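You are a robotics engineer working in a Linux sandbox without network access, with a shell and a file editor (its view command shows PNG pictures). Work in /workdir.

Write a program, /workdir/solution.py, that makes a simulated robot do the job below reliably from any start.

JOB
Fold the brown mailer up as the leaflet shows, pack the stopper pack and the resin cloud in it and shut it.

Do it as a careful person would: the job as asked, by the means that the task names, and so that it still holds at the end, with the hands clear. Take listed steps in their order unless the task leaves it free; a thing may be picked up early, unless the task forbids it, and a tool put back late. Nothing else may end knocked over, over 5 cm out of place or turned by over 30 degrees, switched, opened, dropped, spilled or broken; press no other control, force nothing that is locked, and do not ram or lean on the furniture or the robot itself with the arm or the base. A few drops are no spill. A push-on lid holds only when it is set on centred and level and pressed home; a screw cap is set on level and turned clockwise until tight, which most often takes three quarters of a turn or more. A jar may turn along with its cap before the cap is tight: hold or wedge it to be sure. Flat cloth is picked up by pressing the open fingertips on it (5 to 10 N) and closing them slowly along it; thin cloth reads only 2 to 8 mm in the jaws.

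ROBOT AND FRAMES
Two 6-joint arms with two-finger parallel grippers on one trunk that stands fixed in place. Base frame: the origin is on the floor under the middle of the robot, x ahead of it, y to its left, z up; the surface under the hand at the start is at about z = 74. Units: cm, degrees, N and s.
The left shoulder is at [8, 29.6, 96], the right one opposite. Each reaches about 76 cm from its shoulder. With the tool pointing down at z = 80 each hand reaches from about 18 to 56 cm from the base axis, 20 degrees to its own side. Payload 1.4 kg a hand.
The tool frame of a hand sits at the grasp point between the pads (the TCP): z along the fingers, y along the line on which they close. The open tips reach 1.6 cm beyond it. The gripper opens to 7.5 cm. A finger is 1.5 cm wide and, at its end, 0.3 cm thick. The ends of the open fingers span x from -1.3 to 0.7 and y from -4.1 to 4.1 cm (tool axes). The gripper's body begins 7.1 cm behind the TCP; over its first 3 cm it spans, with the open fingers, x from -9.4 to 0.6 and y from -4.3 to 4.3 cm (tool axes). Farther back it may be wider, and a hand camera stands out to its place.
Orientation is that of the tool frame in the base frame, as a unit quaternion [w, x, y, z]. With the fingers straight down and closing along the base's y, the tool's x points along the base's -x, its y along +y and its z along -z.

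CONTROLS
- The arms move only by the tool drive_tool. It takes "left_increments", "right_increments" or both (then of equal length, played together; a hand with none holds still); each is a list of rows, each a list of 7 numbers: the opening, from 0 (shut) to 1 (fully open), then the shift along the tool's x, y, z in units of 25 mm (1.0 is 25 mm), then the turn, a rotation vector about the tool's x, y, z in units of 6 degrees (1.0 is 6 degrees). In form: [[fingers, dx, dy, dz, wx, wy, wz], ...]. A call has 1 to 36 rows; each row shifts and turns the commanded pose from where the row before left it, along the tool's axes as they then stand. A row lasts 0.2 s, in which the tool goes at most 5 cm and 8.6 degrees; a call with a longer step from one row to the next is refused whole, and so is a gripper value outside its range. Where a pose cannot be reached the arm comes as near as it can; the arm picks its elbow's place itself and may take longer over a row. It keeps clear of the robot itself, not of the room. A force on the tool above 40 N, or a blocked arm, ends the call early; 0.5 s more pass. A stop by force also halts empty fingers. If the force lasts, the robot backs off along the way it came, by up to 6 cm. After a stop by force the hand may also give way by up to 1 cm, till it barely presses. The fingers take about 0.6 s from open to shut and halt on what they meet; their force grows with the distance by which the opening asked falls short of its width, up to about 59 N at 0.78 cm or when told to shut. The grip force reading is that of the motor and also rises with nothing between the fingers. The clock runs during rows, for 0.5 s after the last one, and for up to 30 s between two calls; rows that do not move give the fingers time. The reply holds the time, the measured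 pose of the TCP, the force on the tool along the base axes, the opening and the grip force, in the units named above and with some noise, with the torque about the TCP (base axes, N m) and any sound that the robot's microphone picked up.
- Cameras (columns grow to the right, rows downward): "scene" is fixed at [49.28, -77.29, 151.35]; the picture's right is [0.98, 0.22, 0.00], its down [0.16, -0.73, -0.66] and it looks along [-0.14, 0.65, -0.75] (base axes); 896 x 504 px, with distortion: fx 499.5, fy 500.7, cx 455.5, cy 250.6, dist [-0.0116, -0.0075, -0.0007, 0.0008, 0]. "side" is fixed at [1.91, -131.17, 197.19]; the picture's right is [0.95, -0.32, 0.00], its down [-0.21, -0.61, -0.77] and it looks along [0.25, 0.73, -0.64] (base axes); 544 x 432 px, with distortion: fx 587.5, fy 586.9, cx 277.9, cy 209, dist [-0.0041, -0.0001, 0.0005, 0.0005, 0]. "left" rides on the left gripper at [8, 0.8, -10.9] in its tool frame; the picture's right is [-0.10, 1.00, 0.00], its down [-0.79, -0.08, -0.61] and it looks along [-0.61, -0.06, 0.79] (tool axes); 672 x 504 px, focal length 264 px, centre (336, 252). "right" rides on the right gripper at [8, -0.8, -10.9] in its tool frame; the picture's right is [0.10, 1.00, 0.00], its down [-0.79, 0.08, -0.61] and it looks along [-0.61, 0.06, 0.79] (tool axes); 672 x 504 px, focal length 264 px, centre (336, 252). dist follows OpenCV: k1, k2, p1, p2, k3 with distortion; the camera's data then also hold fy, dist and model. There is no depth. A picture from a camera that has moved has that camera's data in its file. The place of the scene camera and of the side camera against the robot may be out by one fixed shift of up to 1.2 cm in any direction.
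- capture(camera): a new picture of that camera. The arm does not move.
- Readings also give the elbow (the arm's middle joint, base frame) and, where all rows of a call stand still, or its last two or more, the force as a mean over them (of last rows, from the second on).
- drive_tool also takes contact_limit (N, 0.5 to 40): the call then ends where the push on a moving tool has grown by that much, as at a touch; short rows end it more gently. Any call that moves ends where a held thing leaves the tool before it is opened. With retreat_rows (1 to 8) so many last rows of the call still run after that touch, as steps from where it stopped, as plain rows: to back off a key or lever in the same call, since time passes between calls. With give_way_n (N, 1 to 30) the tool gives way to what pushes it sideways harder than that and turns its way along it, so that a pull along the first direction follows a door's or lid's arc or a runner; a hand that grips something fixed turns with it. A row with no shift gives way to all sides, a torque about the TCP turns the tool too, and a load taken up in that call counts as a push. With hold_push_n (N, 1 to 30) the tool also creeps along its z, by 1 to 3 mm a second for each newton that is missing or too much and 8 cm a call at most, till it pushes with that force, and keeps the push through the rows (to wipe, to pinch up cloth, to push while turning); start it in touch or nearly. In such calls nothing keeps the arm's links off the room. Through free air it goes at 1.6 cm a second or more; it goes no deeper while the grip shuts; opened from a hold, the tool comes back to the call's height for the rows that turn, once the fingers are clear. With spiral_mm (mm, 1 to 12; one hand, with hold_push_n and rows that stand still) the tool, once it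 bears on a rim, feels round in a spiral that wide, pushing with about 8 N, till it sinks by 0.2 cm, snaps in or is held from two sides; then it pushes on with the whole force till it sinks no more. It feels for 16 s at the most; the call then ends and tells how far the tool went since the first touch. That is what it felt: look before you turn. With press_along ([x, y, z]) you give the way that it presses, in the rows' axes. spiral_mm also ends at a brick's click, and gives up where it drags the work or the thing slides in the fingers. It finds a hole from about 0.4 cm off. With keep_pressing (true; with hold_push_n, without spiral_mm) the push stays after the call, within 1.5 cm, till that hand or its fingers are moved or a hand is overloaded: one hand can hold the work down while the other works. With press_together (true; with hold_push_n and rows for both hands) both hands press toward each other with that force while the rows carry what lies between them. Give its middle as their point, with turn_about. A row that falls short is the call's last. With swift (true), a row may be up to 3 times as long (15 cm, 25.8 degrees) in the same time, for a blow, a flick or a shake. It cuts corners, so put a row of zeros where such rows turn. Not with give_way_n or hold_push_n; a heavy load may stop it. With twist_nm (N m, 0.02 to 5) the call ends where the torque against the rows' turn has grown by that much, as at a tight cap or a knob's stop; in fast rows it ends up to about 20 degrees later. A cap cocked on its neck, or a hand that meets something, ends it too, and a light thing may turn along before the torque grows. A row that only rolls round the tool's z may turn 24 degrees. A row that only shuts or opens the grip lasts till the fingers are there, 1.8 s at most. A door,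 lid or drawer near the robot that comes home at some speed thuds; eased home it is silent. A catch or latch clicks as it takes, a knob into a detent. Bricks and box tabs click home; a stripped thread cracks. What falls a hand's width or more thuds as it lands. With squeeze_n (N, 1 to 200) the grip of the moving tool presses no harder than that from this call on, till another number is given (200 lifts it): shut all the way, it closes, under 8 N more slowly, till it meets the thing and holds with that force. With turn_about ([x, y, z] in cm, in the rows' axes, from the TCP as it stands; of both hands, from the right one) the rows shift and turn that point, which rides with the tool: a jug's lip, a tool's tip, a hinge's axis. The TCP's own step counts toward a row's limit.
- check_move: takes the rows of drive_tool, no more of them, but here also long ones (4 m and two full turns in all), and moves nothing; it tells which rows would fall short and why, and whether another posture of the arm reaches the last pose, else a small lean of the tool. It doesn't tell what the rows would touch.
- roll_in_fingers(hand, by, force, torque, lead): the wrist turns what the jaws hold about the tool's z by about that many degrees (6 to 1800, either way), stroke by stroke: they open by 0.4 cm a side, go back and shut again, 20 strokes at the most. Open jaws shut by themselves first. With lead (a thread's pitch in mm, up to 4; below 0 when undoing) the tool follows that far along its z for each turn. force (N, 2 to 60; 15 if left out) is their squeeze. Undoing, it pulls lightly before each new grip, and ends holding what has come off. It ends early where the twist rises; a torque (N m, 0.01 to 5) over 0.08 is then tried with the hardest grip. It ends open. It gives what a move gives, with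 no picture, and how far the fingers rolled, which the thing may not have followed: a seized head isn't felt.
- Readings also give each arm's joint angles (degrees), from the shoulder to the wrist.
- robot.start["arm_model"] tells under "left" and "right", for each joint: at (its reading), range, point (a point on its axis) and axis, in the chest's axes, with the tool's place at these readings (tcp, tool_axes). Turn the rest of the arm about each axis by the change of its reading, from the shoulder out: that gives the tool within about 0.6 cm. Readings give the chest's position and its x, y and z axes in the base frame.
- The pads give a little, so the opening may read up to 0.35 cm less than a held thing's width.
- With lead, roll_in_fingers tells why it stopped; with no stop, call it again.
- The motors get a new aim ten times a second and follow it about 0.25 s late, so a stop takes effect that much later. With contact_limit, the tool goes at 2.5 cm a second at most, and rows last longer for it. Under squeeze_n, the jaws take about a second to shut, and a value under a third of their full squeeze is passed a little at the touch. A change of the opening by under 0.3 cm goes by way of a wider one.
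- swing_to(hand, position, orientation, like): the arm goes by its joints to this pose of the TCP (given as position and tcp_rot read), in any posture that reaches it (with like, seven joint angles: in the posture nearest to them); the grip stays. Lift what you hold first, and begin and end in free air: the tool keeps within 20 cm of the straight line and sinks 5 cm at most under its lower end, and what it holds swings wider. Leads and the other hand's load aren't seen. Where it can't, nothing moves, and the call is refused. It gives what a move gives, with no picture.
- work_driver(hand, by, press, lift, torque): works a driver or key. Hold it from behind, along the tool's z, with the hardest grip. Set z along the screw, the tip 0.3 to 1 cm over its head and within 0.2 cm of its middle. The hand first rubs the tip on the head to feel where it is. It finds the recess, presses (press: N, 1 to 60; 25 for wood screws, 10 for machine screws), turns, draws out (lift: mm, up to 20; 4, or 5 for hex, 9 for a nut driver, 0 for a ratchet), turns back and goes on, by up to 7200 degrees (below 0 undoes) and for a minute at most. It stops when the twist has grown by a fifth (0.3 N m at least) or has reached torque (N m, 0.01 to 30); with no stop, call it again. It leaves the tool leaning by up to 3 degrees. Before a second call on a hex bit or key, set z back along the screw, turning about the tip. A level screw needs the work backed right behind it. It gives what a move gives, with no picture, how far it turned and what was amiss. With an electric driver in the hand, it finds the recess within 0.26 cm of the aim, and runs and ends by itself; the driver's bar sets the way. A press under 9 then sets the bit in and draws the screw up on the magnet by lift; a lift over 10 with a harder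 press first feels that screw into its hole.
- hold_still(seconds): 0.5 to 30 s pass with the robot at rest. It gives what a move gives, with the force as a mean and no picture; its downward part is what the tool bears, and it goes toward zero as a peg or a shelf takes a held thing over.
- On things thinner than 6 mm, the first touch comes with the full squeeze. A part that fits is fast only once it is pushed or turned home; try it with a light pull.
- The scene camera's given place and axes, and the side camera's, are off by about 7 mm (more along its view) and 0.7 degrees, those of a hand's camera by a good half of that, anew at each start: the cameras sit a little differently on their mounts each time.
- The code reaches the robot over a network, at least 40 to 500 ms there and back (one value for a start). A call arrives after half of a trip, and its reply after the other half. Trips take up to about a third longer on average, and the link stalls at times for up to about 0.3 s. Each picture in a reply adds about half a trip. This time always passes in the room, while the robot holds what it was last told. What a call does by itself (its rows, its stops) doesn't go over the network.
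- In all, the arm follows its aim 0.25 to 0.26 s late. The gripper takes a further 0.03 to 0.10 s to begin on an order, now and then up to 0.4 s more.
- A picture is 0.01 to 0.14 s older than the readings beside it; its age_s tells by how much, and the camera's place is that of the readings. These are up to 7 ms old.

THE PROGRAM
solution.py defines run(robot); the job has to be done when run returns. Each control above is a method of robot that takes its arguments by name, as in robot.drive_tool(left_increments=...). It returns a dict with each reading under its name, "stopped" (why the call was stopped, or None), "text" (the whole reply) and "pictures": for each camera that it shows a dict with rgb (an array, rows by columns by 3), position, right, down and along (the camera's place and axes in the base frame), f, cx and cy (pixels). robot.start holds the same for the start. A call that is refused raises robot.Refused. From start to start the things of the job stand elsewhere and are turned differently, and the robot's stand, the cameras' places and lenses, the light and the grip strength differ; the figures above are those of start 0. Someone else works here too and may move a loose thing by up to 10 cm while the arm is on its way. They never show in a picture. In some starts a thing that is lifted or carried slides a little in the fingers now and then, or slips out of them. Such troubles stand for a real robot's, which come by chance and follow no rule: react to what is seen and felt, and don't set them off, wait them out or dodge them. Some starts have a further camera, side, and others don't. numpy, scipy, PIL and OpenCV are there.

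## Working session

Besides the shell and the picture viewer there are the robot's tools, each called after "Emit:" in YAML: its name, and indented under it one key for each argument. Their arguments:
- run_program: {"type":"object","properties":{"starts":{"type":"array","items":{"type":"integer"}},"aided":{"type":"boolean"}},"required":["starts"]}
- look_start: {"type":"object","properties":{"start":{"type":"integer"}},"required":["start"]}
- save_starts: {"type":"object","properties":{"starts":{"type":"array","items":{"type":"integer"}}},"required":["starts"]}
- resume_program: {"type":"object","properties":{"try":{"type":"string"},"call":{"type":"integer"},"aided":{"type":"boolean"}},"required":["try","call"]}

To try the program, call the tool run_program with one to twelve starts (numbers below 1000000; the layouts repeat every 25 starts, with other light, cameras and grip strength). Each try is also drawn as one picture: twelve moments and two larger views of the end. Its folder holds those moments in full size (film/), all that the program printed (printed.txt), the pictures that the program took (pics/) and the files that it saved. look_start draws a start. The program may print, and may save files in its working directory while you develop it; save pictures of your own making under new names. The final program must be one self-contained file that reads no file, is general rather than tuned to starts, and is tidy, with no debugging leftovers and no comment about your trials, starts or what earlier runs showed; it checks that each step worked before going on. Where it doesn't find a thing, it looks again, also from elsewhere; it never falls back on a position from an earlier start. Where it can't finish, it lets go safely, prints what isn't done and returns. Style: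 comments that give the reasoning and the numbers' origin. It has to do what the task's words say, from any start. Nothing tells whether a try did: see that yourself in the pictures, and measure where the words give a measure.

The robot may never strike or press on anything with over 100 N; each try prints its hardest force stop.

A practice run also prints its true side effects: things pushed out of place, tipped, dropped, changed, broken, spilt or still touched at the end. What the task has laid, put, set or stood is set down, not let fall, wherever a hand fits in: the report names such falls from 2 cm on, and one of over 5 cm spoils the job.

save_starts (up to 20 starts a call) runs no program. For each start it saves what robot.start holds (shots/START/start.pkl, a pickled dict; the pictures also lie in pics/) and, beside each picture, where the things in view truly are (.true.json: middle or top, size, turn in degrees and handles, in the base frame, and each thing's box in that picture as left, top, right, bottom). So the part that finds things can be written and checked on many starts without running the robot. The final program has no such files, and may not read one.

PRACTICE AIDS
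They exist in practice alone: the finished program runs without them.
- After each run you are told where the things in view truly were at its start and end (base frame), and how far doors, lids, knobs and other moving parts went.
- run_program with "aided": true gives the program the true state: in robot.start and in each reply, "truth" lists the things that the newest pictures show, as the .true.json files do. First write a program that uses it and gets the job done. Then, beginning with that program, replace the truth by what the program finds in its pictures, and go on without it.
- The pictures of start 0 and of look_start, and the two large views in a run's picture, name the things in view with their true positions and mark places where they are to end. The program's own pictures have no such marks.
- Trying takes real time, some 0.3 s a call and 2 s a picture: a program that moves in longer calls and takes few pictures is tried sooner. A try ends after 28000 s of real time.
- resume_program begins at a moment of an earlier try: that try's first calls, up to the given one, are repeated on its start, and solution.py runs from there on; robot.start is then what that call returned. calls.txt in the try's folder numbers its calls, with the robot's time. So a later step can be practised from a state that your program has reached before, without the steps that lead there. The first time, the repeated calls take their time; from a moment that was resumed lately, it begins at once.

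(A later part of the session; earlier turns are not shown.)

View /workdir/v/ends.jpg

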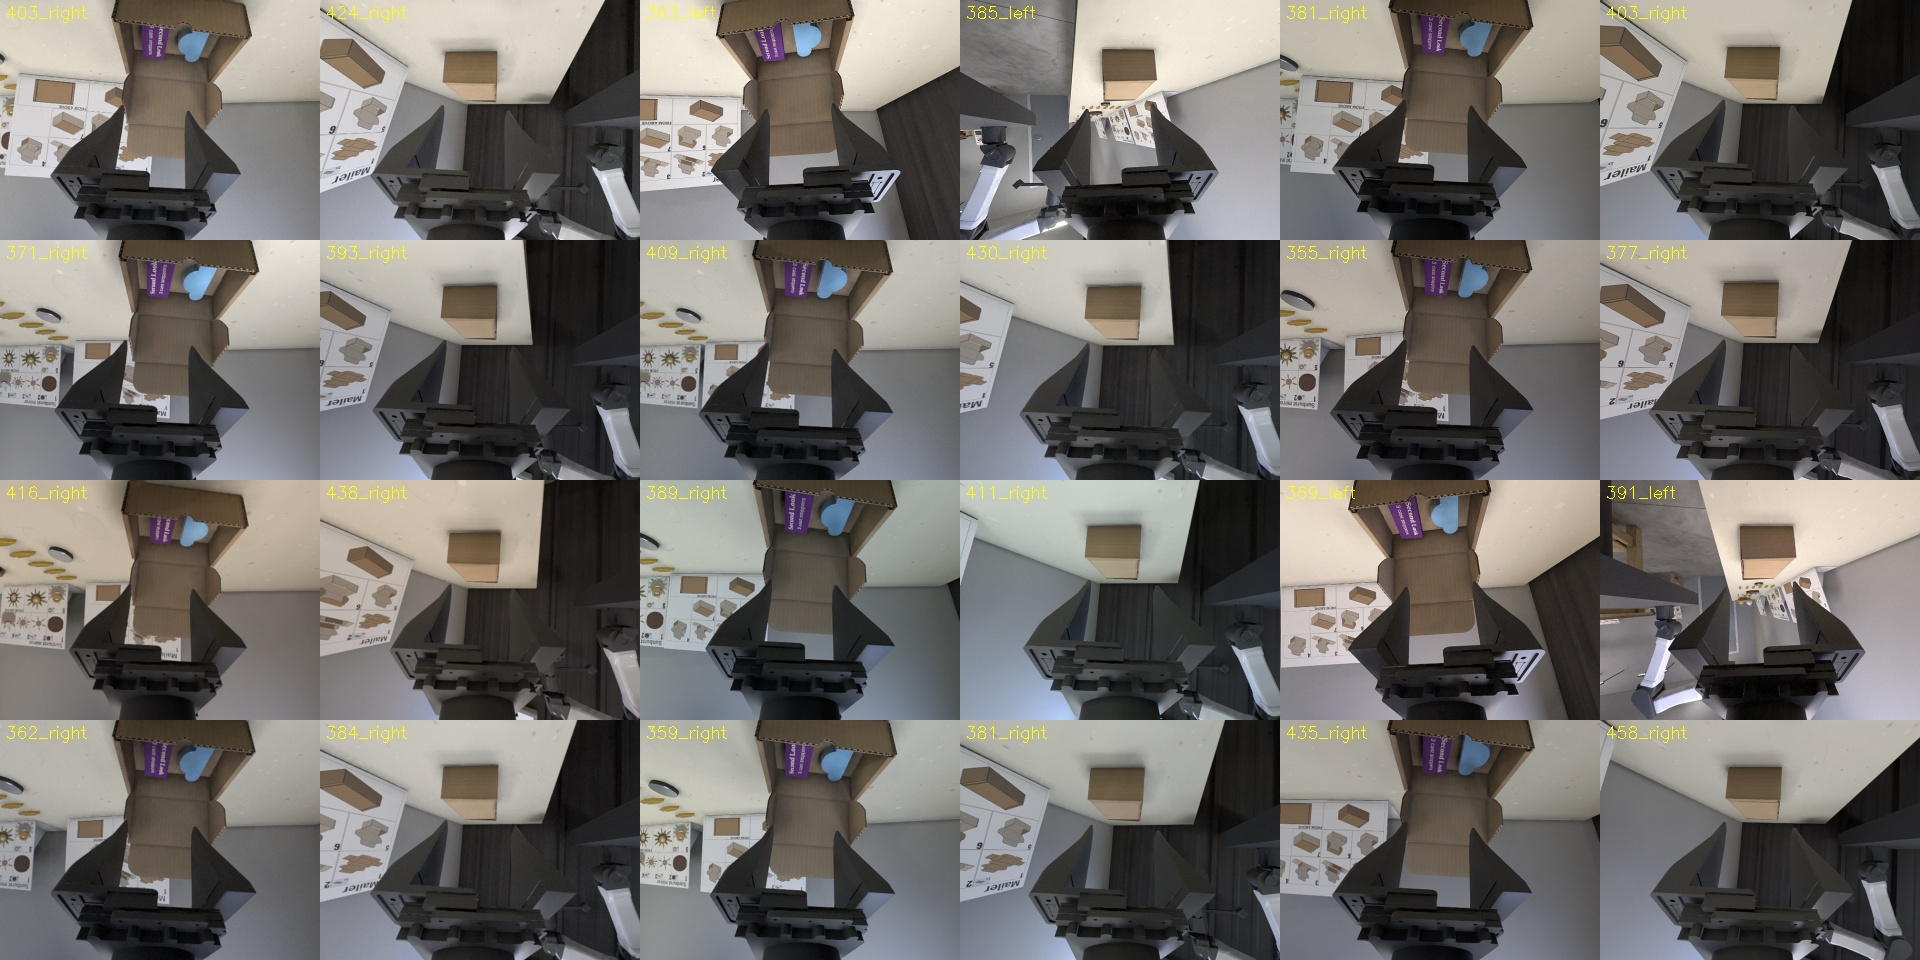

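View /workdir/v/b.jpg

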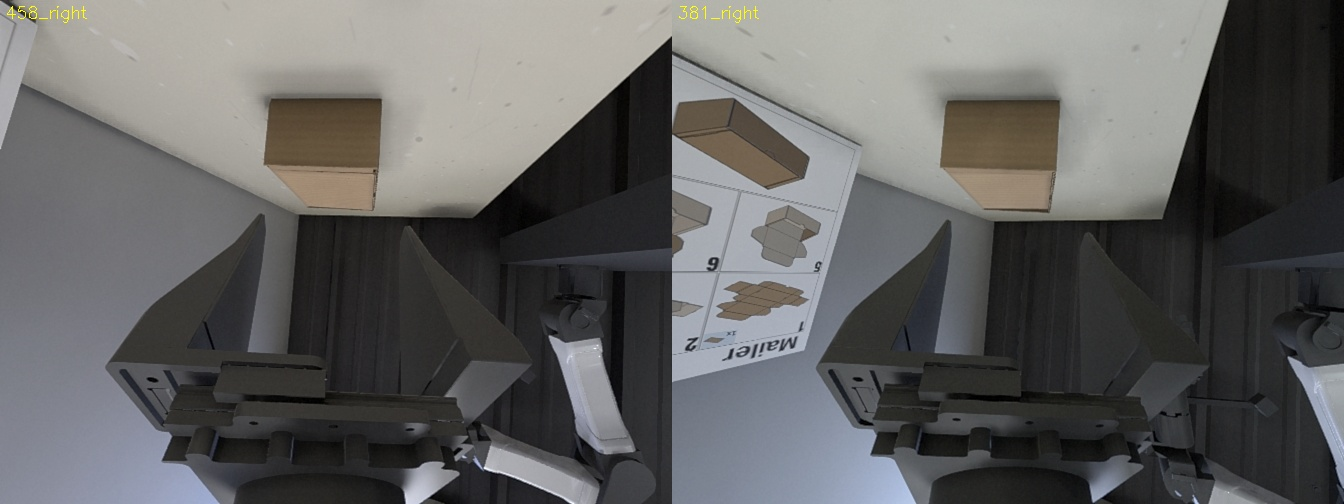

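Emit:
run_program:
  starts: [1003,1019,1020,1024,1025,1004,1007,1008,1009,1010,1011,1012]

```text
start 1003: the program ran to its end; ended at 1158 s after 407 calls; force stops 0; side effects: none; picture: runs/092_start1003/film.png
truly, at the start (base frame, cm): brown mailer middle [41.8, 30.9, 74.1], turned -25.0 degrees; stopper pack middle [54.5, 6.9, 75.0], turned 42.0 degrees; brown mailer inside top [41.9, 31.3, 74.3], turned -25.0 degrees; resin cloud middle [15.2, 49.8, 74.9], turned -90.0 degrees; brown mailer left inner wall middle [24.7, 39.1, 74.1], turned to -0.0 degrees (shut 90.0, open 0.0); brown mailer left lid wing middle [39.8, 50.1, 74.1], turned to 0.0 degrees (shut 90.0, open 0.0); brown mailer left back ear middle [35.5, 42.9, 74.1], turned to 0.0 degrees (shut 90.0, open 0.0); brown mailer left wall top middle [27.8, 37.6, 74.1], turned to -0.0 degrees (shut 90.0, open 0.0); brown mailer left outer wall middle [30.9, 36.1, 74.1], turned to -0.0 degrees (shut 90.0, open 0.0); brown mailer lid middle [48.8, 45.8, 74.1], turned to -0.0 degrees (shut 90.0, open 0.0); brown mailer tuck flap middle [52.2, 52.8, 74.1], turned to -0.0 degrees (shut 90.0, open 0.0); brown mailer left front ear middle [28.5, 28.2, 74.1], turned to -0.0 degrees (shut 90.0, open 0.0); brown mailer back wall middle [45.3, 38.4, 74.1], turned to -0.0 degrees (shut 90.0, open 0.0)
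truly, at the end (base frame, cm): brown mailer middle [51.3, 9.8, 74.1], turned -67.0 degrees; stopper pack middle [50.6, 12.6, 75.3], turned 22.0 degrees; brown mailer inside top [51.7, 9.9, 74.3], turned -67.0 degrees; resin cloud middle [53.1, 6.9, 75.2], turned -156.0 degrees; brown mailer left wall top middle [48.0, 17.6, 80.5], turned to 80.7 degrees (shut 90.0, open 0.0); brown mailer left front ear middle [45.3, 16.4, 77.2], turned to 89.5 degrees (shut 90.0, open 0.0); brown mailer left outer wall middle [47.8, 17.9, 77.3], turned to 89.6 degrees (shut 90.0, open 0.0); brown mailer left inner wall middle [48.1, 17.3, 77.5], turned to 98.5 degrees (shut 90.0, open 0.0); brown mailer left lid wing middle [48.4, 16.9, 77.9], turned to 90.6 degrees (shut 90.0, open 0.0); brown mailer left back ear middle [50.6, 18.7, 77.1], turned to 89.5 degrees (shut 90.0, open 0.0); brown mailer front wall middle [46.5, 7.7, 77.3], turned to 89.1 degrees (shut 90.0, open 0.0); brown mailer tuck flap middle [46.8, 7.9, 77.2], turned to 88.0 degrees (shut 90.0, open 0.0); brown mailer lid middle [51.3, 9.8, 80.2], turned to 91.6 degrees (shut 90.0, open 0.0); brown mailer back wall middle [56.0, 11.8, 77.3], turned to 91.1 degrees (shut 90.0, open 0.0); brown mailer right wall top middle [54.6, 1.9, 80.5], turned to 81.5 degrees (shut 90.0, open 0.0); brown mailer right front ear middle [51.9, 0.8, 77.2], turned to 89.5 degrees (shut 90.0, open 0.0)
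truly, parts that move: brown mailer left inner wall turns from 90 (shut) to 0 (open) degrees: -0 at the start, -0.1 to 108.3 on the way, 98.5 at the end; brown mailer left lid wing turns from 90 (shut) to 0 (open) degrees: 0 at the start, 0 to 172 on the way, 90.6 at the end; brown mailer left back ear turns from 90 (shut) to 0 (open) degrees: 0 at the start, -17.2 to 155.9 on the way, 89.5 at the end; brown mailer left wall top turns from 90 (shut) to 0 (open) degrees: -0 at the start, -0 to 97.5 on the way, 80.7 at the end; brown mailer left outer wall turns from 90 (shut) to 0 (open) degrees: -0 at the start, -0.2 to 90.4 on the way, 89.6 at the end; brown mailer lid turns from 90 (shut) to 0 (open) degrees: -0 at the start, -1.2 to 91.6 on the way, 91.6 at the end; brown mailer tuck flap turns from 90 (shut) to 0 (open) degrees: -0 at the start, -0 to 113.4 on the way, 88 at the end; brown mailer left front ear turns from 90 (shut) to 0 (open) degrees: -0 at the start, -11.6 to 159.9 on the way, 89.5 at the end
The mailer is folded, packed and shut.

start 1019: the program ran to its end; ended at 1065 s after 419 calls; force stops 0; side effects: none; picture: runs/092_start1019/film.png
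truly, at the start (base frame, cm): brown mailer middle [42.9, 29.2, 74.2], turned -4.0 degrees; stopper pack middle [65.5, 14.4, 75.0], turned 109.0 degrees; brown mailer inside top [42.9, 29.6, 74.3], turned -4.0 degrees; resin cloud middle [19.7, 52.7, 74.9], turned -164.0 degrees; brown mailer left lid wing middle [34.2, 46.4, 74.2], turned to -0.0 degrees (shut 90.0, open 0.0); brown mailer tuck flap middle [44.7, 53.4, 74.2], turned to 0.0 degrees (shut 90.0, open 0.0); brown mailer left back ear middle [32.8, 38.2, 74.2], turned to -0.0 degrees (shut 90.0, open 0.0); brown mailer lid middle [44.1, 45.6, 74.2], turned to 0.0 degrees (shut 90.0, open 0.0); brown mailer left inner wall middle [24.1, 30.7, 74.2], turned to -0.0 degrees (shut 90.0, open 0.0); brown mailer left wall top middle [27.5, 30.4, 74.2], turned to -0.0 degrees (shut 90.0, open 0.0); brown mailer left outer wall middle [30.9, 30.1, 74.2], turned to -0.0 degrees (shut 90.0, open 0.0); brown mailer back wall middle [43.5, 37.5, 74.2], turned to -0.1 degrees (shut 90.0, open 0.0); brown mailer right lid wing middle [54.1, 44.9, 74.2], turned to -0.0 degrees (shut 90.0, open 0.0)
truly, at the end (base frame, cm): brown mailer middle [53.8, 13.3, 74.1], turned -55.0 degrees; stopper pack middle [52.4, 16.4, 75.3], turned -145.0 degrees; brown mailer inside top [54.1, 13.5, 74.3], turned -55.0 degrees; resin cloud middle [56.2, 11.0, 75.2], turned -143.0 degrees; brown mailer left wall top middle [49.0, 20.3, 80.5], turned to 80.5 degrees (shut 90.0, open 0.0); brown mailer left front ear middle [46.6, 18.6, 77.2], turned to 89.5 degrees (shut 90.0, open 0.0); brown mailer left outer wall middle [48.8, 20.6, 77.3], turned to 89.6 degrees (shut 90.0, open 0.0); brown mailer left inner wall middle [49.2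, 20.0, 77.5], turned to 98.8 degrees (shut 90.0, open 0.0); brown mailer left lid wing middle [49.6, 19.7, 77.9], turned to 89.9 degrees (shut 90.0, open 0.0); brown mailer left back ear middle [51.3, 21.9, 77.1], turned to 89.5 degrees (shut 90.0, open 0.0); brown mailer front wall middle [49.5, 10.3, 77.3], turned to 89.1 degrees (shut 90.0, open 0.0); brown mailer tuck flap middle [49.8, 10.5, 77.2], turned to 88.2 degrees (shut 90.0, open 0.0); brown mailer lid middle [53.8, 13.3, 80.2], turned to 91.4 degrees (shut 90.0, open 0.0); brown mailer back wall middle [58.0, 16.2, 77.3], turned to 91.2 degrees (shut 90.0, open 0.0); brown mailer right wall top middle [58.6, 6.3, 80.5], turned to 81.4 degrees (shut 90.0, open 0.0); brown mailer right front ear middle [56.2, 4.6, 77.2], turned to 89.5 degrees (shut 90.0, open 0.0)
truly, parts that move: brown mailer left lid wing turns from 90 (shut) to 0 (open) degrees: -0 at the start, -0 to 172 on the way, 89.9 at the end; brown mailer tuck flap turns from 90 (shut) to 0 (open) degrees: 0 at the start, 0 to 120.9 on the way, 88.2 at the end; brown mailer left back ear turns from 90 (shut) to 0 (open) degrees: -0 at the start, -17.4 to 161.6 on the way, 89.5 at the end; brown mailer lid turns from 90 (shut) to 0 (open) degrees: 0 at the start, -1.1 to 91.5 on the way, 91.4 at the end; brown mailer left inner wall turns from 90 (shut) to 0 (open) degrees: -0 at the start, -0 to 110.3 on the way, 98.8 at the end; brown mailer left wall top turns from 90 (shut) to 0 (open) degrees: -0 at the start, -0.1 to 93.4 on the way, 80.5 at the end; brown mailer left outer wall turns from 90 (shut) to 0 (open) degrees: -0 at the start, -0 to 90.4 on the way, 89.6 at the end; brown mailer back wall turns from 90 (shut) to 0 (open) degrees: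 -0.1 at the start, -0.2 to 141 on the way, 91.2 at the end
The mailer is folded, packed and shut.

start 1020: the program ran to its end; ended at 983 s after 369 calls; force stops 0; side effects: none; picture: runs/092_start1020/film.png
truly, at the start (base frame, cm): brown mailer middle [32.9, 18.0, 74.1], turned -38.0 degrees; stopper pack middle [53.7, -5.9, 75.0], turned 179.0 degrees; brown mailer inside top [33.1, 18.3, 74.3], turned -38.0 degrees; resin cloud middle [19.7, 46.2, 74.9], turned -151.0 degrees; brown mailer left lid wing middle [35.2, 37.1, 74.1], turned to 0.0 degrees (shut 90.0, open 0.0); brown mailer left back ear middle [29.5, 31.1, 74.1], turned to 0.0 degrees (shut 90.0, open 0.0); brown mailer lid middle [43.1, 30.9, 74.1], turned to -0.0 degrees (shut 90.0, open 0.0); brown mailer left inner wall middle [18.1, 29.7, 74.1], turned to -0.0 degrees (shut 90.0, open 0.0); brown mailer left wall top middle [20.7, 27.6, 74.1], turned to -0.0 degrees (shut 90.0, open 0.0); brown mailer left outer wall middle [23.5, 25.5, 74.1], turned to -0.0 degrees (shut 90.0, open 0.0); brown mailer tuck flap middle [47.9, 37.0, 74.1], turned to -0.0 degrees (shut 90.0, open 0.0); brown mailer back wall middle [38.1, 24.6, 74.1], turned to -0.0 degrees (shut 90.0, open 0.0); brown mailer left front ear middle [19.4, 18.3, 74.1], turned to -0.0 degrees (shut 90.0, open 0.0); brown mailer right lid wing middle [50.9, 24.7, 74.1], turned to 0.0 degrees (shut 90.0, open 0.0); brown mailer right back ear middle [46.4, 17.8, 74.1], turned to 0.0 degrees (shut 90.0, open 0.0); brown mailer front wall middle [27.8, 11.5, 74.1], turned to -0.0 degrees (shut 90.0, open 0.0)
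truly, at the end (base frame, cm): brown mailer middle [49.4, 5.6, 74.1], turned -71.0 degrees; stopper pack middle [48.5, 9.0, 75.3], turned -158.0 degrees; brown mailer inside top [49.8, 5.7, 74.3], turned -71.0 degrees; resin cloud middle [50.8, 2.7, 75.2], turned -160.0 degrees; brown mailer left wall top middle [46.6, 13.6, 80.5], turned to 80.4 degrees (shut 90.0, open 0.0); brown mailer left front ear middle [43.8, 12.6, 77.2], turned to 89.5 degrees (shut 90.0, open 0.0); brown mailer left outer wall middle [46.5, 13.9, 77.3], turned to 89.6 degrees (shut 90.0, open 0.0); brown mailer left inner wall middle [46.7, 13.2, 77.5], turned to 98.8 degrees (shut 90.0, open 0.0); brown mailer left lid wing middle [47.0, 12.8, 77.9], turned to 91.6 degrees (shut 90.0, open 0.0); brown mailer left back ear middle [49.2, 14.5, 77.1], turned to 89.5 degrees (shut 90.0, open 0.0); brown mailer front wall middle [44.5, 3.8, 77.3], turned to 89.1 degrees (shut 90.0, open 0.0); brown mailer tuck flap middle [44.8, 3.9, 77.2], turned to 88.2 degrees (shut 90.0, open 0.0); brown mailer lid middle [49.4, 5.6, 80.2], turned to 91.4 degrees (shut 90.0, open 0.0); brown mailer right front ear middle [49.4, -3.4, 77.2], turned to 89.5 degrees (shut 90.0, open 0.0); brown mailer back wall middle [54.2, 7.2, 77.3], turned to 91.2 degrees (shut 90.0, open 0.0); brown mailer right wall top middle [52.2, -2.5, 80.5], turned to 80.3 degrees (shut 90.0, open 0.0)
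truly, parts that move: brown mailer left lid wing turns from 90 (shut) to 0 (open) degrees: 0 at the start, -5.1 to 172 on the way, 91.6 at the end; brown mailer left back ear turns from 90 (shut) to 0 (open) degrees: 0 at the start, -16.6 to 157.6 on the way, 89.5 at the end; brown mailer lid turns from 90 (shut) to 0 (open) degrees: -0 at the start, -1.7 to 91.5 on the way, 91.4 at the end; brown mailer left inner wall turns from 90 (shut) to 0 (open) degrees: -0 at the start, -0 to 111 on the way, 98.8 at the end; brown mailer left wall top turns from 90 (shut) to 0 (open) degrees: -0 at the start, -0 to 97.8 on the way, 80.4 at the end; brown mailer left outer wall turns from 90 (shut) to 0 (open) degrees: -0 at the start, -0.2 to 90.4 on the way, 89.6 at the end; brown mailer tuck flap turns from 90 (shut) to 0 (open) degrees: -0 at the start, -0 to 120.1 on the way, 88.2 at the end; brown mailer back wall turns from 90 (shut) to 0 (open) degrees: -0 at the start, -0.5 to 139.2 on the way, 91.2 at the end
The mailer is folded, packed and shut.

start 1024: the program ran to its end; ended at 1095 s after 418 calls; force stops 0; side effects: none; picture: runs/092_start1024/film.png
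truly, at the start (base frame, cm): brown mailer middle [33.3, 36.8, 74.2], turned -135.0 degrees; stopper pack middle [47.8, 4.0, 75.0], turned -137.0 degrees; brown mailer inside top [33.6, 36.6, 74.3], turned -135.0 degrees; resin cloud middle [14.7, 56.0, 74.9], turned 50.0 degrees; brown mailer right outer wall middle [24.8, 28.4, 74.2], turned to 0.0 degrees (shut 90.0, open 0.0); brown mailer right wall top middle [22.3, 26.0, 74.2], turned to -0.0 degrees (shut 90.0, open 0.0); brown mailer right back ear middle [31.4, 23.5, 74.2], turned to -0.0 degrees (shut 90.0, open 0.0); brown mailer right front ear middle [19.9, 35.1, 74.2], turned to -0.0 degrees (shut 90.0, open 0.0); brown mailer right inner wall middle [19.9, 23.6, 74.2], turned to -0.0 degrees (shut 90.0, open 0.0); brown mailer back wall middle [39.1, 30.9, 74.2], turned to -0.0 degrees (shut 90.0, open 0.0); brown mailer front wall middle [27.5, 42.7, 74.2], turned to -0.0 degrees (shut 90.0, open 0.0); brown mailer right lid wing middle [37.7, 18.1, 74.2], turned to -0.0 degrees (shut 90.0, open 0.0); brown mailer lid middle [44.9, 25.1, 74.2], turned to -0.0 degrees (shut 90.0, open 0.0); brown mailer left outer wall middle [41.8, 45.3, 74.2], turned to 0.0 degrees (shut 90.0, open 0.0); brown mailer left back ear middle [46.7, 38.6, 74.2], turned to -0.0 degrees (shut 90.0, open 0.0); brown mailer left front ear middle [35.2, 50.2, 74.2], turned to -0.0 degrees (shut 90.0, open 0.0)
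truly, at the end (base frame, cm): brown mailer middle [49.3, 6.6, 74.1], turned -70.0 degrees; stopper pack middle [50.3, 3.8, 75.3], turned -158.0 degrees; brown mailer inside top [49.6, 6.7, 74.3], turned -70.0 degrees; resin cloud middle [48.7, 10.0, 75.2], turned 19.0 degrees; brown mailer left wall top middle [46.4, 14.6, 80.5], turned to 79.8 degrees (shut 90.0, open 0.0); brown mailer left front ear middle [43.6, 13.6, 77.2], turned to 89.5 degrees (shut 90.0, open 0.0); brown mailer left outer wall middle [46.3, 14.9, 77.3], turned to 89.6 degrees (shut 90.0, open 0.0); brown mailer left inner wall middle [46.5, 14.2, 77.5], turned to 99.5 degrees (shut 90.0, open 0.0); brown mailer left lid wing middle [46.8, 13.8, 77.9], turned to 90.8 degrees (shut 90.0, open 0.0); brown mailer left back ear middle [49.1, 15.5, 77.1], turned to 89.6 degrees (shut 90.0, open 0.0); brown mailer front wall middle [44.4, 4.8, 77.3], turned to 89.1 degrees (shut 90.0, open 0.0); brown mailer tuck flap middle [44.7, 4.9, 77.2], turned to 88.0 degrees (shut 90.0, open 0.0); brown mailer lid middle [49.3, 6.6, 80.2], turned to 91.5 degrees (shut 90.0, open 0.0); brown mailer right front ear middle [49.4, -2.4, 77.2], turned to 89.5 degrees (shut 90.0, open 0.0); brown mailer back wall middle [54.1, 8.3, 77.3], turned to 91.1 degrees (shut 90.0, open 0.0); brown mailer right wall top middle [52.1, -1.4, 80.5], turned to 80.4 degrees (shut 90.0, open 0.0)
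truly, parts that move: brown mailer right outer wall turns from 90 (shut) to 0 (open) degrees: 0 at the start, -0.5 to 90.4 on the way, 89.6 at the end; brown mailer right wall top turns from 90 (shut) to 0 (open) degrees: -0 at the start, -0.2 to 99.6 on the way, 80.4 at the end; brown mailer right back ear turns from 90 (shut) to 0 (open) degrees: -0 at the start, -17.7 to 155.7 on the way, 89.5 at the end; brown mailer right front ear turns from 90 (shut) to 0 (open) degrees: -0 at the start, -8.4 to 153.2 on the way, 89.5 at the end; brown mailer right inner wall turns from 90 (shut) to 0 (open) degrees: -0 at the start, -0.1 to 108.2 on the way, 98.9 at the end; brown mailer back wall turns from 90 (shut) to 0 (open) degrees: -0 at the start, -0.2 to 139.6 on the way, 91.1 at the end; brown mailer front wall turns from 90 (shut) to 0 (open) degrees: -0 at the start, -0 to 140.5 on the way, 89.1 at the end; brown mailer right lid wing turns from 90 (shut) to 0 (open) degrees: -0 at the start, -30.9 to 172 on the way, 91.3 at the end
Trouble with the left side wall: the mailer does not look as expected. Beginning it anew.
The mailer is folded, packed and shut.

start 1025: the program ran to its end; ended at 987 s after 377 calls; force stops 0; side effects: none; picture: runs/092_start1025/film.png
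truly, at the start (base frame, cm): brown mailer middle [44.7, 9.5, 74.1], turned -96.0 degrees; stopper pack middle [35.6, -30.9, 75.0], turned 92.0 degrees; brown mailer inside top [45.1, 9.5, 74.3], turned -96.0 degrees; resin cloud middle [40.2, 46.5, 74.9], turned -17.0 degrees; long gold ray middle [35.9, -50.7, 74.6], turned 93.0 degrees; long gold ray middle [41.1, -50.7, 74.6], turned 88.0 degrees; long gold ray middle [46.0, -50.7, 74.6], turned 91.0 degrees; round mirror middle [47.5, -38.0, 74.7], turned -90.0 degrees; long gold ray middle [51.1, -50.7, 74.6], turned 87.0 degrees; brown mailer left front ear middle [37.7, 21.0, 74.1], turned to -0.0 degrees (shut 90.0, open 0.0); brown mailer left wall top middle [46.3, 24.9, 74.1], turned to -0.0 degrees (shut 90.0, open 0.0); brown mailer left outer wall middle [45.9, 21.5, 74.1], turned to -0.0 degrees (shut 90.0, open 0.0); long gold ray middle [55.9, -50.7, 74.6], turned 92.0 degrees; brown mailer left inner wall middle [46.6, 28.3, 74.1], turned to -0.0 degrees (shut 90.0, open 0.0); brown mailer front wall middle [36.5, 10.3, 74.1], turned to 0.0 degrees (shut 90.0, open 0.0); long gold ray middle [61.0, -50.7, 74.6], turned 90.0 degrees
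truly, at the end (base frame, cm): brown mailer middle [46.2, 2.4, 74.1], turned -103.0 degrees; stopper pack middle [46.0, -1.2, 75.3], turned 166.0 degrees; resin cloud middle [47.4, 5.1, 75.2], turned -14.0 degrees; brown mailer left front ear middle [45.3, 11.3, 77.2], turned to 89.5 degrees (shut 90.0, open 0.0); round mirror middle [47.5, -38.0, 74.7], turned -90.0 degrees; brown mailer left wall top middle [48.2, 10.7, 80.5], turned to 80.0 degrees (shut 90.0, open 0.0); long gold ray middle [35.9, -50.7, 74.6], turned 93.0 degrees; brown mailer right wall top middle [44.2, -5.9, 80.5], turned to 80.0 degrees (shut 90.0, open 0.0); brown mailer right front ear middle [41.4, -5.2, 77.2], turned to 89.5 degrees (shut 90.0, open 0.0); brown mailer right outer wall middle [44.2, -6.2, 77.3], turned to 89.6 degrees (shut 90.0, open 0.0); brown mailer left outer wall middle [48.3, 11.0, 77.3], turned to 89.6 degrees (shut 90.0, open 0.0); brown mailer left inner wall middle [48.1, 10.3, 77.5], turned to 99.2 degrees (shut 90.0, open 0.0); brown mailer left lid wing middle [48.1, 9.8, 77.9], turned to 89.9 degrees (shut 90.0, open 0.0); brown mailer right inner wall middle [44.3, -5.6, 77.5], turned to 99.3 degrees (shut 90.0, open 0.0); brown mailer front wall middle [41.2, 3.6, 77.3], turned to 89.1 degrees (shut 90.0, open 0.0); brown mailer right lid wing middle [44.6, -5.1, 77.9], turned to 91.0 degrees (shut 90.0, open 0.0)
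truly, parts that move: brown mailer left front ear turns from 90 (shut) to 0 (open) degrees: -0 at the start, -9.7 to 164.7 on the way, 89.5 at the end; brown mailer left wall top turns from 90 (shut) to 0 (open) degrees: -0 at the start, -0.5 to 94.5 on the way, 80 at the end; brown mailer left outer wall turns from 90 (shut) to 0 (open) degrees: -0 at the start, -0.1 to 90.4 on the way, 89.6 at the end; brown mailer left inner wall turns from 90 (shut) to 0 (open) degrees: -0 at the start, -0 to 107.5 on the way, 99.2 at the end; brown mailer front wall turns from 90 (shut) to 0 (open) degrees: 0 at the start, 0 to 141.2 on the way, 89.1 at the end; brown mailer right inner wall turns from 90 (shut) to 0 (open) degrees: -0 at the start, -0 to 110.6 on the way, 99.3 at the end; brown mailer right wall top turns from 90 (shut) to 0 (open) degrees: -0 at the start, -0 to 99.4 on the way, 80 at the end; brown mailer right front ear turns from 90 (shut) to 0 (open) degrees: -0 at the start, -9.7 to 155.6 on the way, 89.5 at the end
The mailer is folded, packed and shut.

start 1004: the program ran to its end; ended at 911 s after 374 calls; force stops 0; side effects: none; picture: runs/092_start1004/film.png
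truly, at the start (base frame, cm): brown mailer middle [40.7, -0.4, 74.1], turned -73.0 degrees; stopper pack middle [37.9, -25.5, 75.0], turned -40.0 degrees; brown mailer inside top [41.1, -0.3, 74.3], turned -73.0 degrees; resin cloud middle [49.7, 21.4, 74.9], turned 58.0 degrees; brown mailer right front ear middle [36.1, -13.1, 74.1], turned to -0.0 degrees (shut 90.0, open 0.0); brown mailer right outer wall middle [44.3, -11.9, 74.1], turned to -0.0 degrees (shut 90.0, open 0.0); brown mailer right wall top middle [45.3, -15.2, 74.1], turned to -0.0 degrees (shut 90.0, open 0.0); brown mailer right inner wall middle [46.4, -18.5, 74.1], turned to -0.0 degrees (shut 90.0, open 0.0); brown mailer left front ear middle [29.7, 7.4, 74.1], turned to -0.0 degrees (shut 90.0, open 0.0); brown mailer left wall top middle [36.1, 14.3, 74.1], turned to -0.0 degrees (shut 90.0, open 0.0); brown mailer left outer wall middle [37.1, 11.0, 74.1], turned to -0.0 degrees (shut 90.0, open 0.0); brown mailer front wall middle [32.8, -2.9, 74.1], turned to 0.0 degrees (shut 90.0, open 0.0); brown mailer left inner wall middle [35.1, 17.6, 74.1], turned to -0.0 degrees (shut 90.0, open 0.0); brown mailer right back ear middle [51.7, -8.3, 74.1], turned to 0.0 degrees (shut 90.0, open 0.0); brown mailer left back ear middle [45.3, 12.3, 74.1], turned to 0.0 degrees (shut 90.0, open 0.0); brown mailer back wall middle [48.7, 2.0, 74.1], turned to -0.0 degrees (shut 90.0, open 0.0)
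truly, at the end (base frame, cm): brown mailer middle [44.2, -1.5, 74.1], turned -74.0 degrees; stopper pack middle [46.0, -4.6, 75.3], turned 14.0 degrees; brown mailer inside top [44.6, -1.4, 74.3], turned -74.0 degrees; resin cloud middle [44.0, 2.2, 75.2], turned 16.0 degrees; brown mailer right front ear middle [43.7, -10.5, 77.3], turned to 89.4 degrees (shut 90.0, open 0.0); brown mailer left wall top middle [41.9, 6.7, 80.5], turned to 79.7 degrees (shut 90.0, open 0.0); brown mailer right wall top middle [46.6, -9.7, 80.5], turned to 80.7 degrees (shut 90.0, open 0.0); brown mailer left front ear middle [38.9, 5.8, 77.3], turned to 89.7 degrees (shut 90.0, open 0.0); brown mailer left outer wall middle [41.8, 7.0, 77.3], turned to 89.6 degrees (shut 90.0, open 0.0); brown mailer left inner wall middle [42.0, 6.3, 77.5], turned to 99.6 degrees (shut 90.0, open 0.0); brown mailer right outer wall middle [46.7, -10.0, 77.3], turned to 89.6 degrees (shut 90.0, open 0.0); brown mailer left lid wing middle [42.2, 5.9, 78.0], turned to 90.0 degrees (shut 90.0, open 0.0); brown mailer right lid wing middle [46.5, -8.9, 78.0], turned to 89.8 degrees (shut 90.0, open 0.0); brown mailer right inner wall middle [46.5, -9.3, 77.5], turned to 98.5 degrees (shut 90.0, open 0.0); brown mailer front wall middle [39.1, -3.0, 77.3], turned to 86.9 degrees (shut 90.0, open 0.0); brown mailer tuck flap middle [39.5, -2.9, 77.3], turned to 88.9 degrees (shut 90.0, open 0.0)
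truly, parts that move: brown mailer right front ear turns from 90 (shut) to 0 (open) degrees: -0 at the start, -6.7 to 163.5 on the way, 89.4 at the end; brown mailer right outer wall turns from 90 (shut) to 0 (open) degrees: -0 at the start, -1.9 to 90.4 on the way, 89.6 at the end; brown mailer right wall top turns from 90 (shut) to 0 (open) degrees: -0 at the start, -0.1 to 99.2 on the way, 80.7 at the end; brown mailer right inner wall turns from 90 (shut) to 0 (open) degrees: -0 at the start, -0 to 109.2 on the way, 98.5 at the end; brown mailer left front ear turns from 90 (shut) to 0 (open) degrees: -0 at the start, -6.7 to 158.9 on the way, 89.7 at the end; brown mailer left wall top turns from 90 (shut) to 0 (open) degrees: -0 at the start, -0.6 to 92.4 on the way, 79.7 at the end; brown mailer left outer wall turns from 90 (shut) to 0 (open) degrees: -0 at the start, -0.2 to 90.4 on the way, 89.6 at the end; brown mailer front wall turns from 90 (shut) to 0 (open) degrees: 0 at the start, 0 to 139.6 on the way, 86.9 at the end
The mailer is folded, packed and shut.

start 1007: the program ran to its end; ended at 996 s after 368 calls; force stops 0; side effects: none; picture: runs/092_start1007/film.png
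truly, at the start (base frame, cm): brown mailer middle [38.6, 2.9, 74.1], turned -117.0 degrees; stopper pack middle [37.1, -33.3, 75.0], turned -101.0 degrees; brown mailer inside top [39.0, 2.7, 74.3], turned -117.0 degrees; resin cloud middle [36.6, 35.0, 74.9], turned 94.0 degrees; brown mailer right wall top middle [31.6, -11.0, 74.1], turned to -0.0 degrees (shut 90.0, open 0.0); brown mailer right outer wall middle [33.2, -7.9, 74.1], turned to -0.0 degrees (shut 90.0, open 0.0); brown mailer right inner wall middle [30.1, -14.0, 74.1], turned to -0.0 degrees (shut 90.0, open 0.0); brown mailer right front ear middle [26.5, -3.1, 74.1], turned to -0.0 degrees (shut 90.0, open 0.0); brown mailer right back ear middle [41.0, -10.4, 74.1], turned to 0.0 degrees (shut 90.0, open 0.0); brown mailer front wall middle [31.2, 6.6, 74.1], turned to 0.0 degrees (shut 90.0, open 0.0); brown mailer left front ear middle [36.1, 16.1, 74.1], turned to -0.0 degrees (shut 90.0, open 0.0); brown mailer back wall middle [46.0, -0.9, 74.1], turned to -0.0 degrees (shut 90.0, open 0.0); brown mailer left outer wall middle [44.0, 13.6, 74.1], turned to -0.0 degrees (shut 90.0, open 0.0); brown mailer right lid wing middle [48.8, -13.5, 74.1], turned to 0.0 degrees (shut 90.0, open 0.0); brown mailer left wall top middle [45.6, 16.7, 74.1], turned to -0.0 degrees (shut 90.0, open 0.0); brown mailer left inner wall middle [47.1, 19.7, 74.1], turned to -0.0 degrees (shut 90.0, open 0.0)
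truly, at the end (base frame, cm): brown mailer middle [47.1, 0.0, 74.1], turned -69.0 degrees; stopper pack middle [49.1, -2.8, 75.3], turned -160.0 degrees; brown mailer left wall top middle [44.0, 7.9, 80.5], turned to 79.6 degrees (shut 90.0, open 0.0); brown mailer left front ear middle [41.2, 6.8, 77.2], turned to 89.5 degrees (shut 90.0, open 0.0); brown mailer left outer wall middle [43.8, 8.2, 77.3], turned to 89.6 degrees (shut 90.0, open 0.0); brown mailer left inner wall middle [44.1, 7.5, 77.5], turned to 99.6 degrees (shut 90.0, open 0.0); brown mailer left lid wing middle [44.4, 7.1, 77.9], turned to 92.3 degrees (shut 90.0, open 0.0); brown mailer left back ear middle [46.6, 8.9, 77.1], turned to 89.5 degrees (shut 90.0, open 0.0); round mirror middle [47.5, -43.0, 74.7], turned -90.0 degrees; brown mailer right front ear middle [47.5, -9.0, 77.2], turned to 89.5 degrees (shut 90.0, open 0.0); brown mailer right wall top middle [50.2, -8.0, 80.5], turned to 80.8 degrees (shut 90.0, open 0.0); long gold ray middle [35.9, -55.7, 74.6], turned 93.0 degrees; brown mailer front wall middle [42.2, -1.9, 77.3], turned to 89.1 degrees (shut 90.0, open 0.0); brown mailer tuck flap middle [42.5, -1.8, 77.2], turned to 88.3 degrees (shut 90.0, open 0.0); brown mailer right outer wall middle [50.3, -8.3, 77.3], turned to 89.6 degrees (shut 90.0, open 0.0); brown mailer right inner wall middle [50.0, -7.6, 77.5], turned to 98.5 degrees (shut 90.0, open 0.0)
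truly, parts that move: brown mailer right wall top turns from 90 (shut) to 0 (open) degrees: -0 at the start, -0 to 99.3 on the way, 80.8 at the end; brown mailer right outer wall turns from 90 (shut) to 0 (open) degrees: -0 at the start, -1.2 to 90.4 on the way, 89.6 at the end; brown mailer right inner wall turns from 90 (shut) to 0 (open) degrees: -0 at the start, -0 to 110.2 on the way, 98.5 at the end; brown mailer right front ear turns from 90 (shut) to 0 (open) degrees: -0 at the start, -7.1 to 163.4 on the way, 89.5 at the end; brown mailer right back ear turns from 90 (shut) to 0 (open) degrees: 0 at the start, -5.7 to 159.3 on the way, 89.4 at the end; brown mailer front wall turns from 90 (shut) to 0 (open) degrees: 0 at the start, 0 to 140 on the way, 89.1 at the end; brown mailer left front ear turns from 90 (shut) to 0 (open) degrees: -0 at the start, -7.1 to 154.1 on the way, 89.5 at the end; brown mailer back wall turns from 90 (shut) to 0 (open) degrees: -0 at the start, -0.1 to 138.6 on the way, 91.2 at the end
The mailer is folded, packed and shut.

start 1008: the program ran to its end; ended at 984 s after 375 calls; force stops 1, the hardest at 40 N; side effects: none; picture: runs/092_start1008/film.png
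truly, at the start (base frame, cm): brown mailer middle [45.1, 5.1, 74.2], turned -112.0 degrees; stopper pack middle [35.2, -32.7, 75.0], turned 92.0 degrees; brown mailer inside top [45.5, 4.9, 74.3], turned -112.0 degrees; resin cloud middle [44.9, 32.4, 74.9], turned 169.0 degrees; brown mailer right inner wall middle [38.0, -12.4, 74.2], turned to -0.0 degrees (shut 90.0, open 0.0); brown mailer right wall top middle [39.3, -9.3, 74.2], turned to -0.0 degrees (shut 90.0, open 0.0); brown mailer right front ear middle [33.5, -1.8, 74.2], turned to -0.0 degrees (shut 90.0, open 0.0); brown mailer right outer wall middle [40.6, -6.0, 74.2], turned to 0.0 degrees (shut 90.0, open 0.0); brown mailer front wall middle [37.4, 8.2, 74.2], turned to -0.0 degrees (shut 90.0, open 0.0); brown mailer left front ear middle [41.6, 18.1, 74.2], turned to -0.0 degrees (shut 90.0, open 0.0); brown mailer right back ear middle [48.6, -8.0, 74.2], turned to -0.0 degrees (shut 90.0, open 0.0); brown mailer left outer wall middle [49.6, 16.2, 74.2], turned to 0.0 degrees (shut 90.0, open 0.0); brown mailer left wall top middle [51.0, 19.4, 74.2], turned to -0.0 degrees (shut 90.0, open 0.0); brown mailer right lid wing middle [56.5, -10.4, 74.2], turned to -0.0 degrees (shut 90.0, open 0.0); brown mailer back wall middle [52.8, 1.9, 74.2], turned to -0.0 degrees (shut 90.0, open 0.0); brown mailer left inner wall middle [52.2, 22.6, 74.2], turned to -0.0 degrees (shut 90.0, open 0.0)
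truly, at the end (base frame, cm): brown mailer middle [46.2, 0.1, 74.1], turned -110.0 degrees; stopper pack middle [45.6, -3.9, 75.3], turned 158.0 degrees; brown mailer inside top [46.6, -0.1, 74.3], turned -110.0 degrees; brown mailer right wall top middle [43.3, -7.9, 80.5], turned to 81.9 degrees (shut 90.0, open 0.0); brown mailer right front ear middle [40.5, -6.9, 77.2], turned to 89.5 degrees (shut 90.0, open 0.0); brown mailer right outer wall middle [43.2, -8.3, 77.3], turned to 89.6 degrees (shut 90.0, open 0.0); brown mailer right inner wall middle [43.4, -7.6, 77.5], turned to 97.4 degrees (shut 90.0, open 0.0); brown mailer right lid wing middle [43.7, -7.2, 77.9], turned to 90.0 degrees (shut 90.0, open 0.0); brown mailer right back ear middle [46.0, -8.9, 77.1], turned to 89.5 degrees (shut 90.0, open 0.0); brown mailer left front ear middle [46.3, 9.1, 77.2], turned to 89.5 degrees (shut 90.0, open 0.0); brown mailer left wall top middle [49.1, 8.1, 80.5], turned to 79.7 degrees (shut 90.0, open 0.0); brown mailer front wall middle [41.3, 1.8, 77.3], turned to 89.1 degrees (shut 90.0, open 0.0); brown mailer tuck flap middle [41.6, 1.7, 77.2], turned to 88.2 degrees (shut 90.0, open 0.0); brown mailer left outer wall middle [49.2, 8.4, 77.3], turned to 89.6 degrees (shut 90.0, open 0.0); brown mailer left inner wall middle [48.9, 7.7, 77.5], turned to 99.6 degrees (shut 90.0, open 0.0); brown mailer left lid wing middle [48.9, 7.3, 77.9], turned to 89.8 degrees (shut 90.0, open 0.0)
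truly, parts that move: brown mailer right inner wall turns from 90 (shut) to 0 (open) degrees: -0 at the start, -0 to 105 on the way, 97.4 at the end; brown mailer right wall top turns from 90 (shut) to 0 (open) degrees: -0 at the start, -0 to 99.4 on the way, 81.9 at the end; brown mailer right front ear turns from 90 (shut) to 0 (open) degrees: -0 at the start, -8.9 to 163.6 on the way, 89.5 at the end; brown mailer right outer wall turns from 90 (shut) to 0 (open) degrees: 0 at the start, -0.3 to 90.4 on the way, 89.6 at the end; brown mailer front wall turns from 90 (shut) to 0 (open) degrees: -0 at the start, -0 to 140.8 on the way, 89.1 at the end; brown mailer left front ear turns from 90 (shut) to 0 (open) degrees: -0 at the start, -8.9 to 159.9 on the way, 89.5 at the end; brown mailer right back ear turns from 90 (shut) to 0 (open) degrees: -0 at the start, -4.4 to 155.5 on the way, 89.5 at the end; brown mailer left outer wall turns from 90 (shut) to 0 (open) degrees: 0 at the start, -0.3 to 90.4 on the way, 89.6 at the end
The mailer is folded, packed and shut.

start 1009: the program ran to its end; ended at 881 s after 347 calls; force stops 0; side effects: none; picture: runs/092_start1009/film.png
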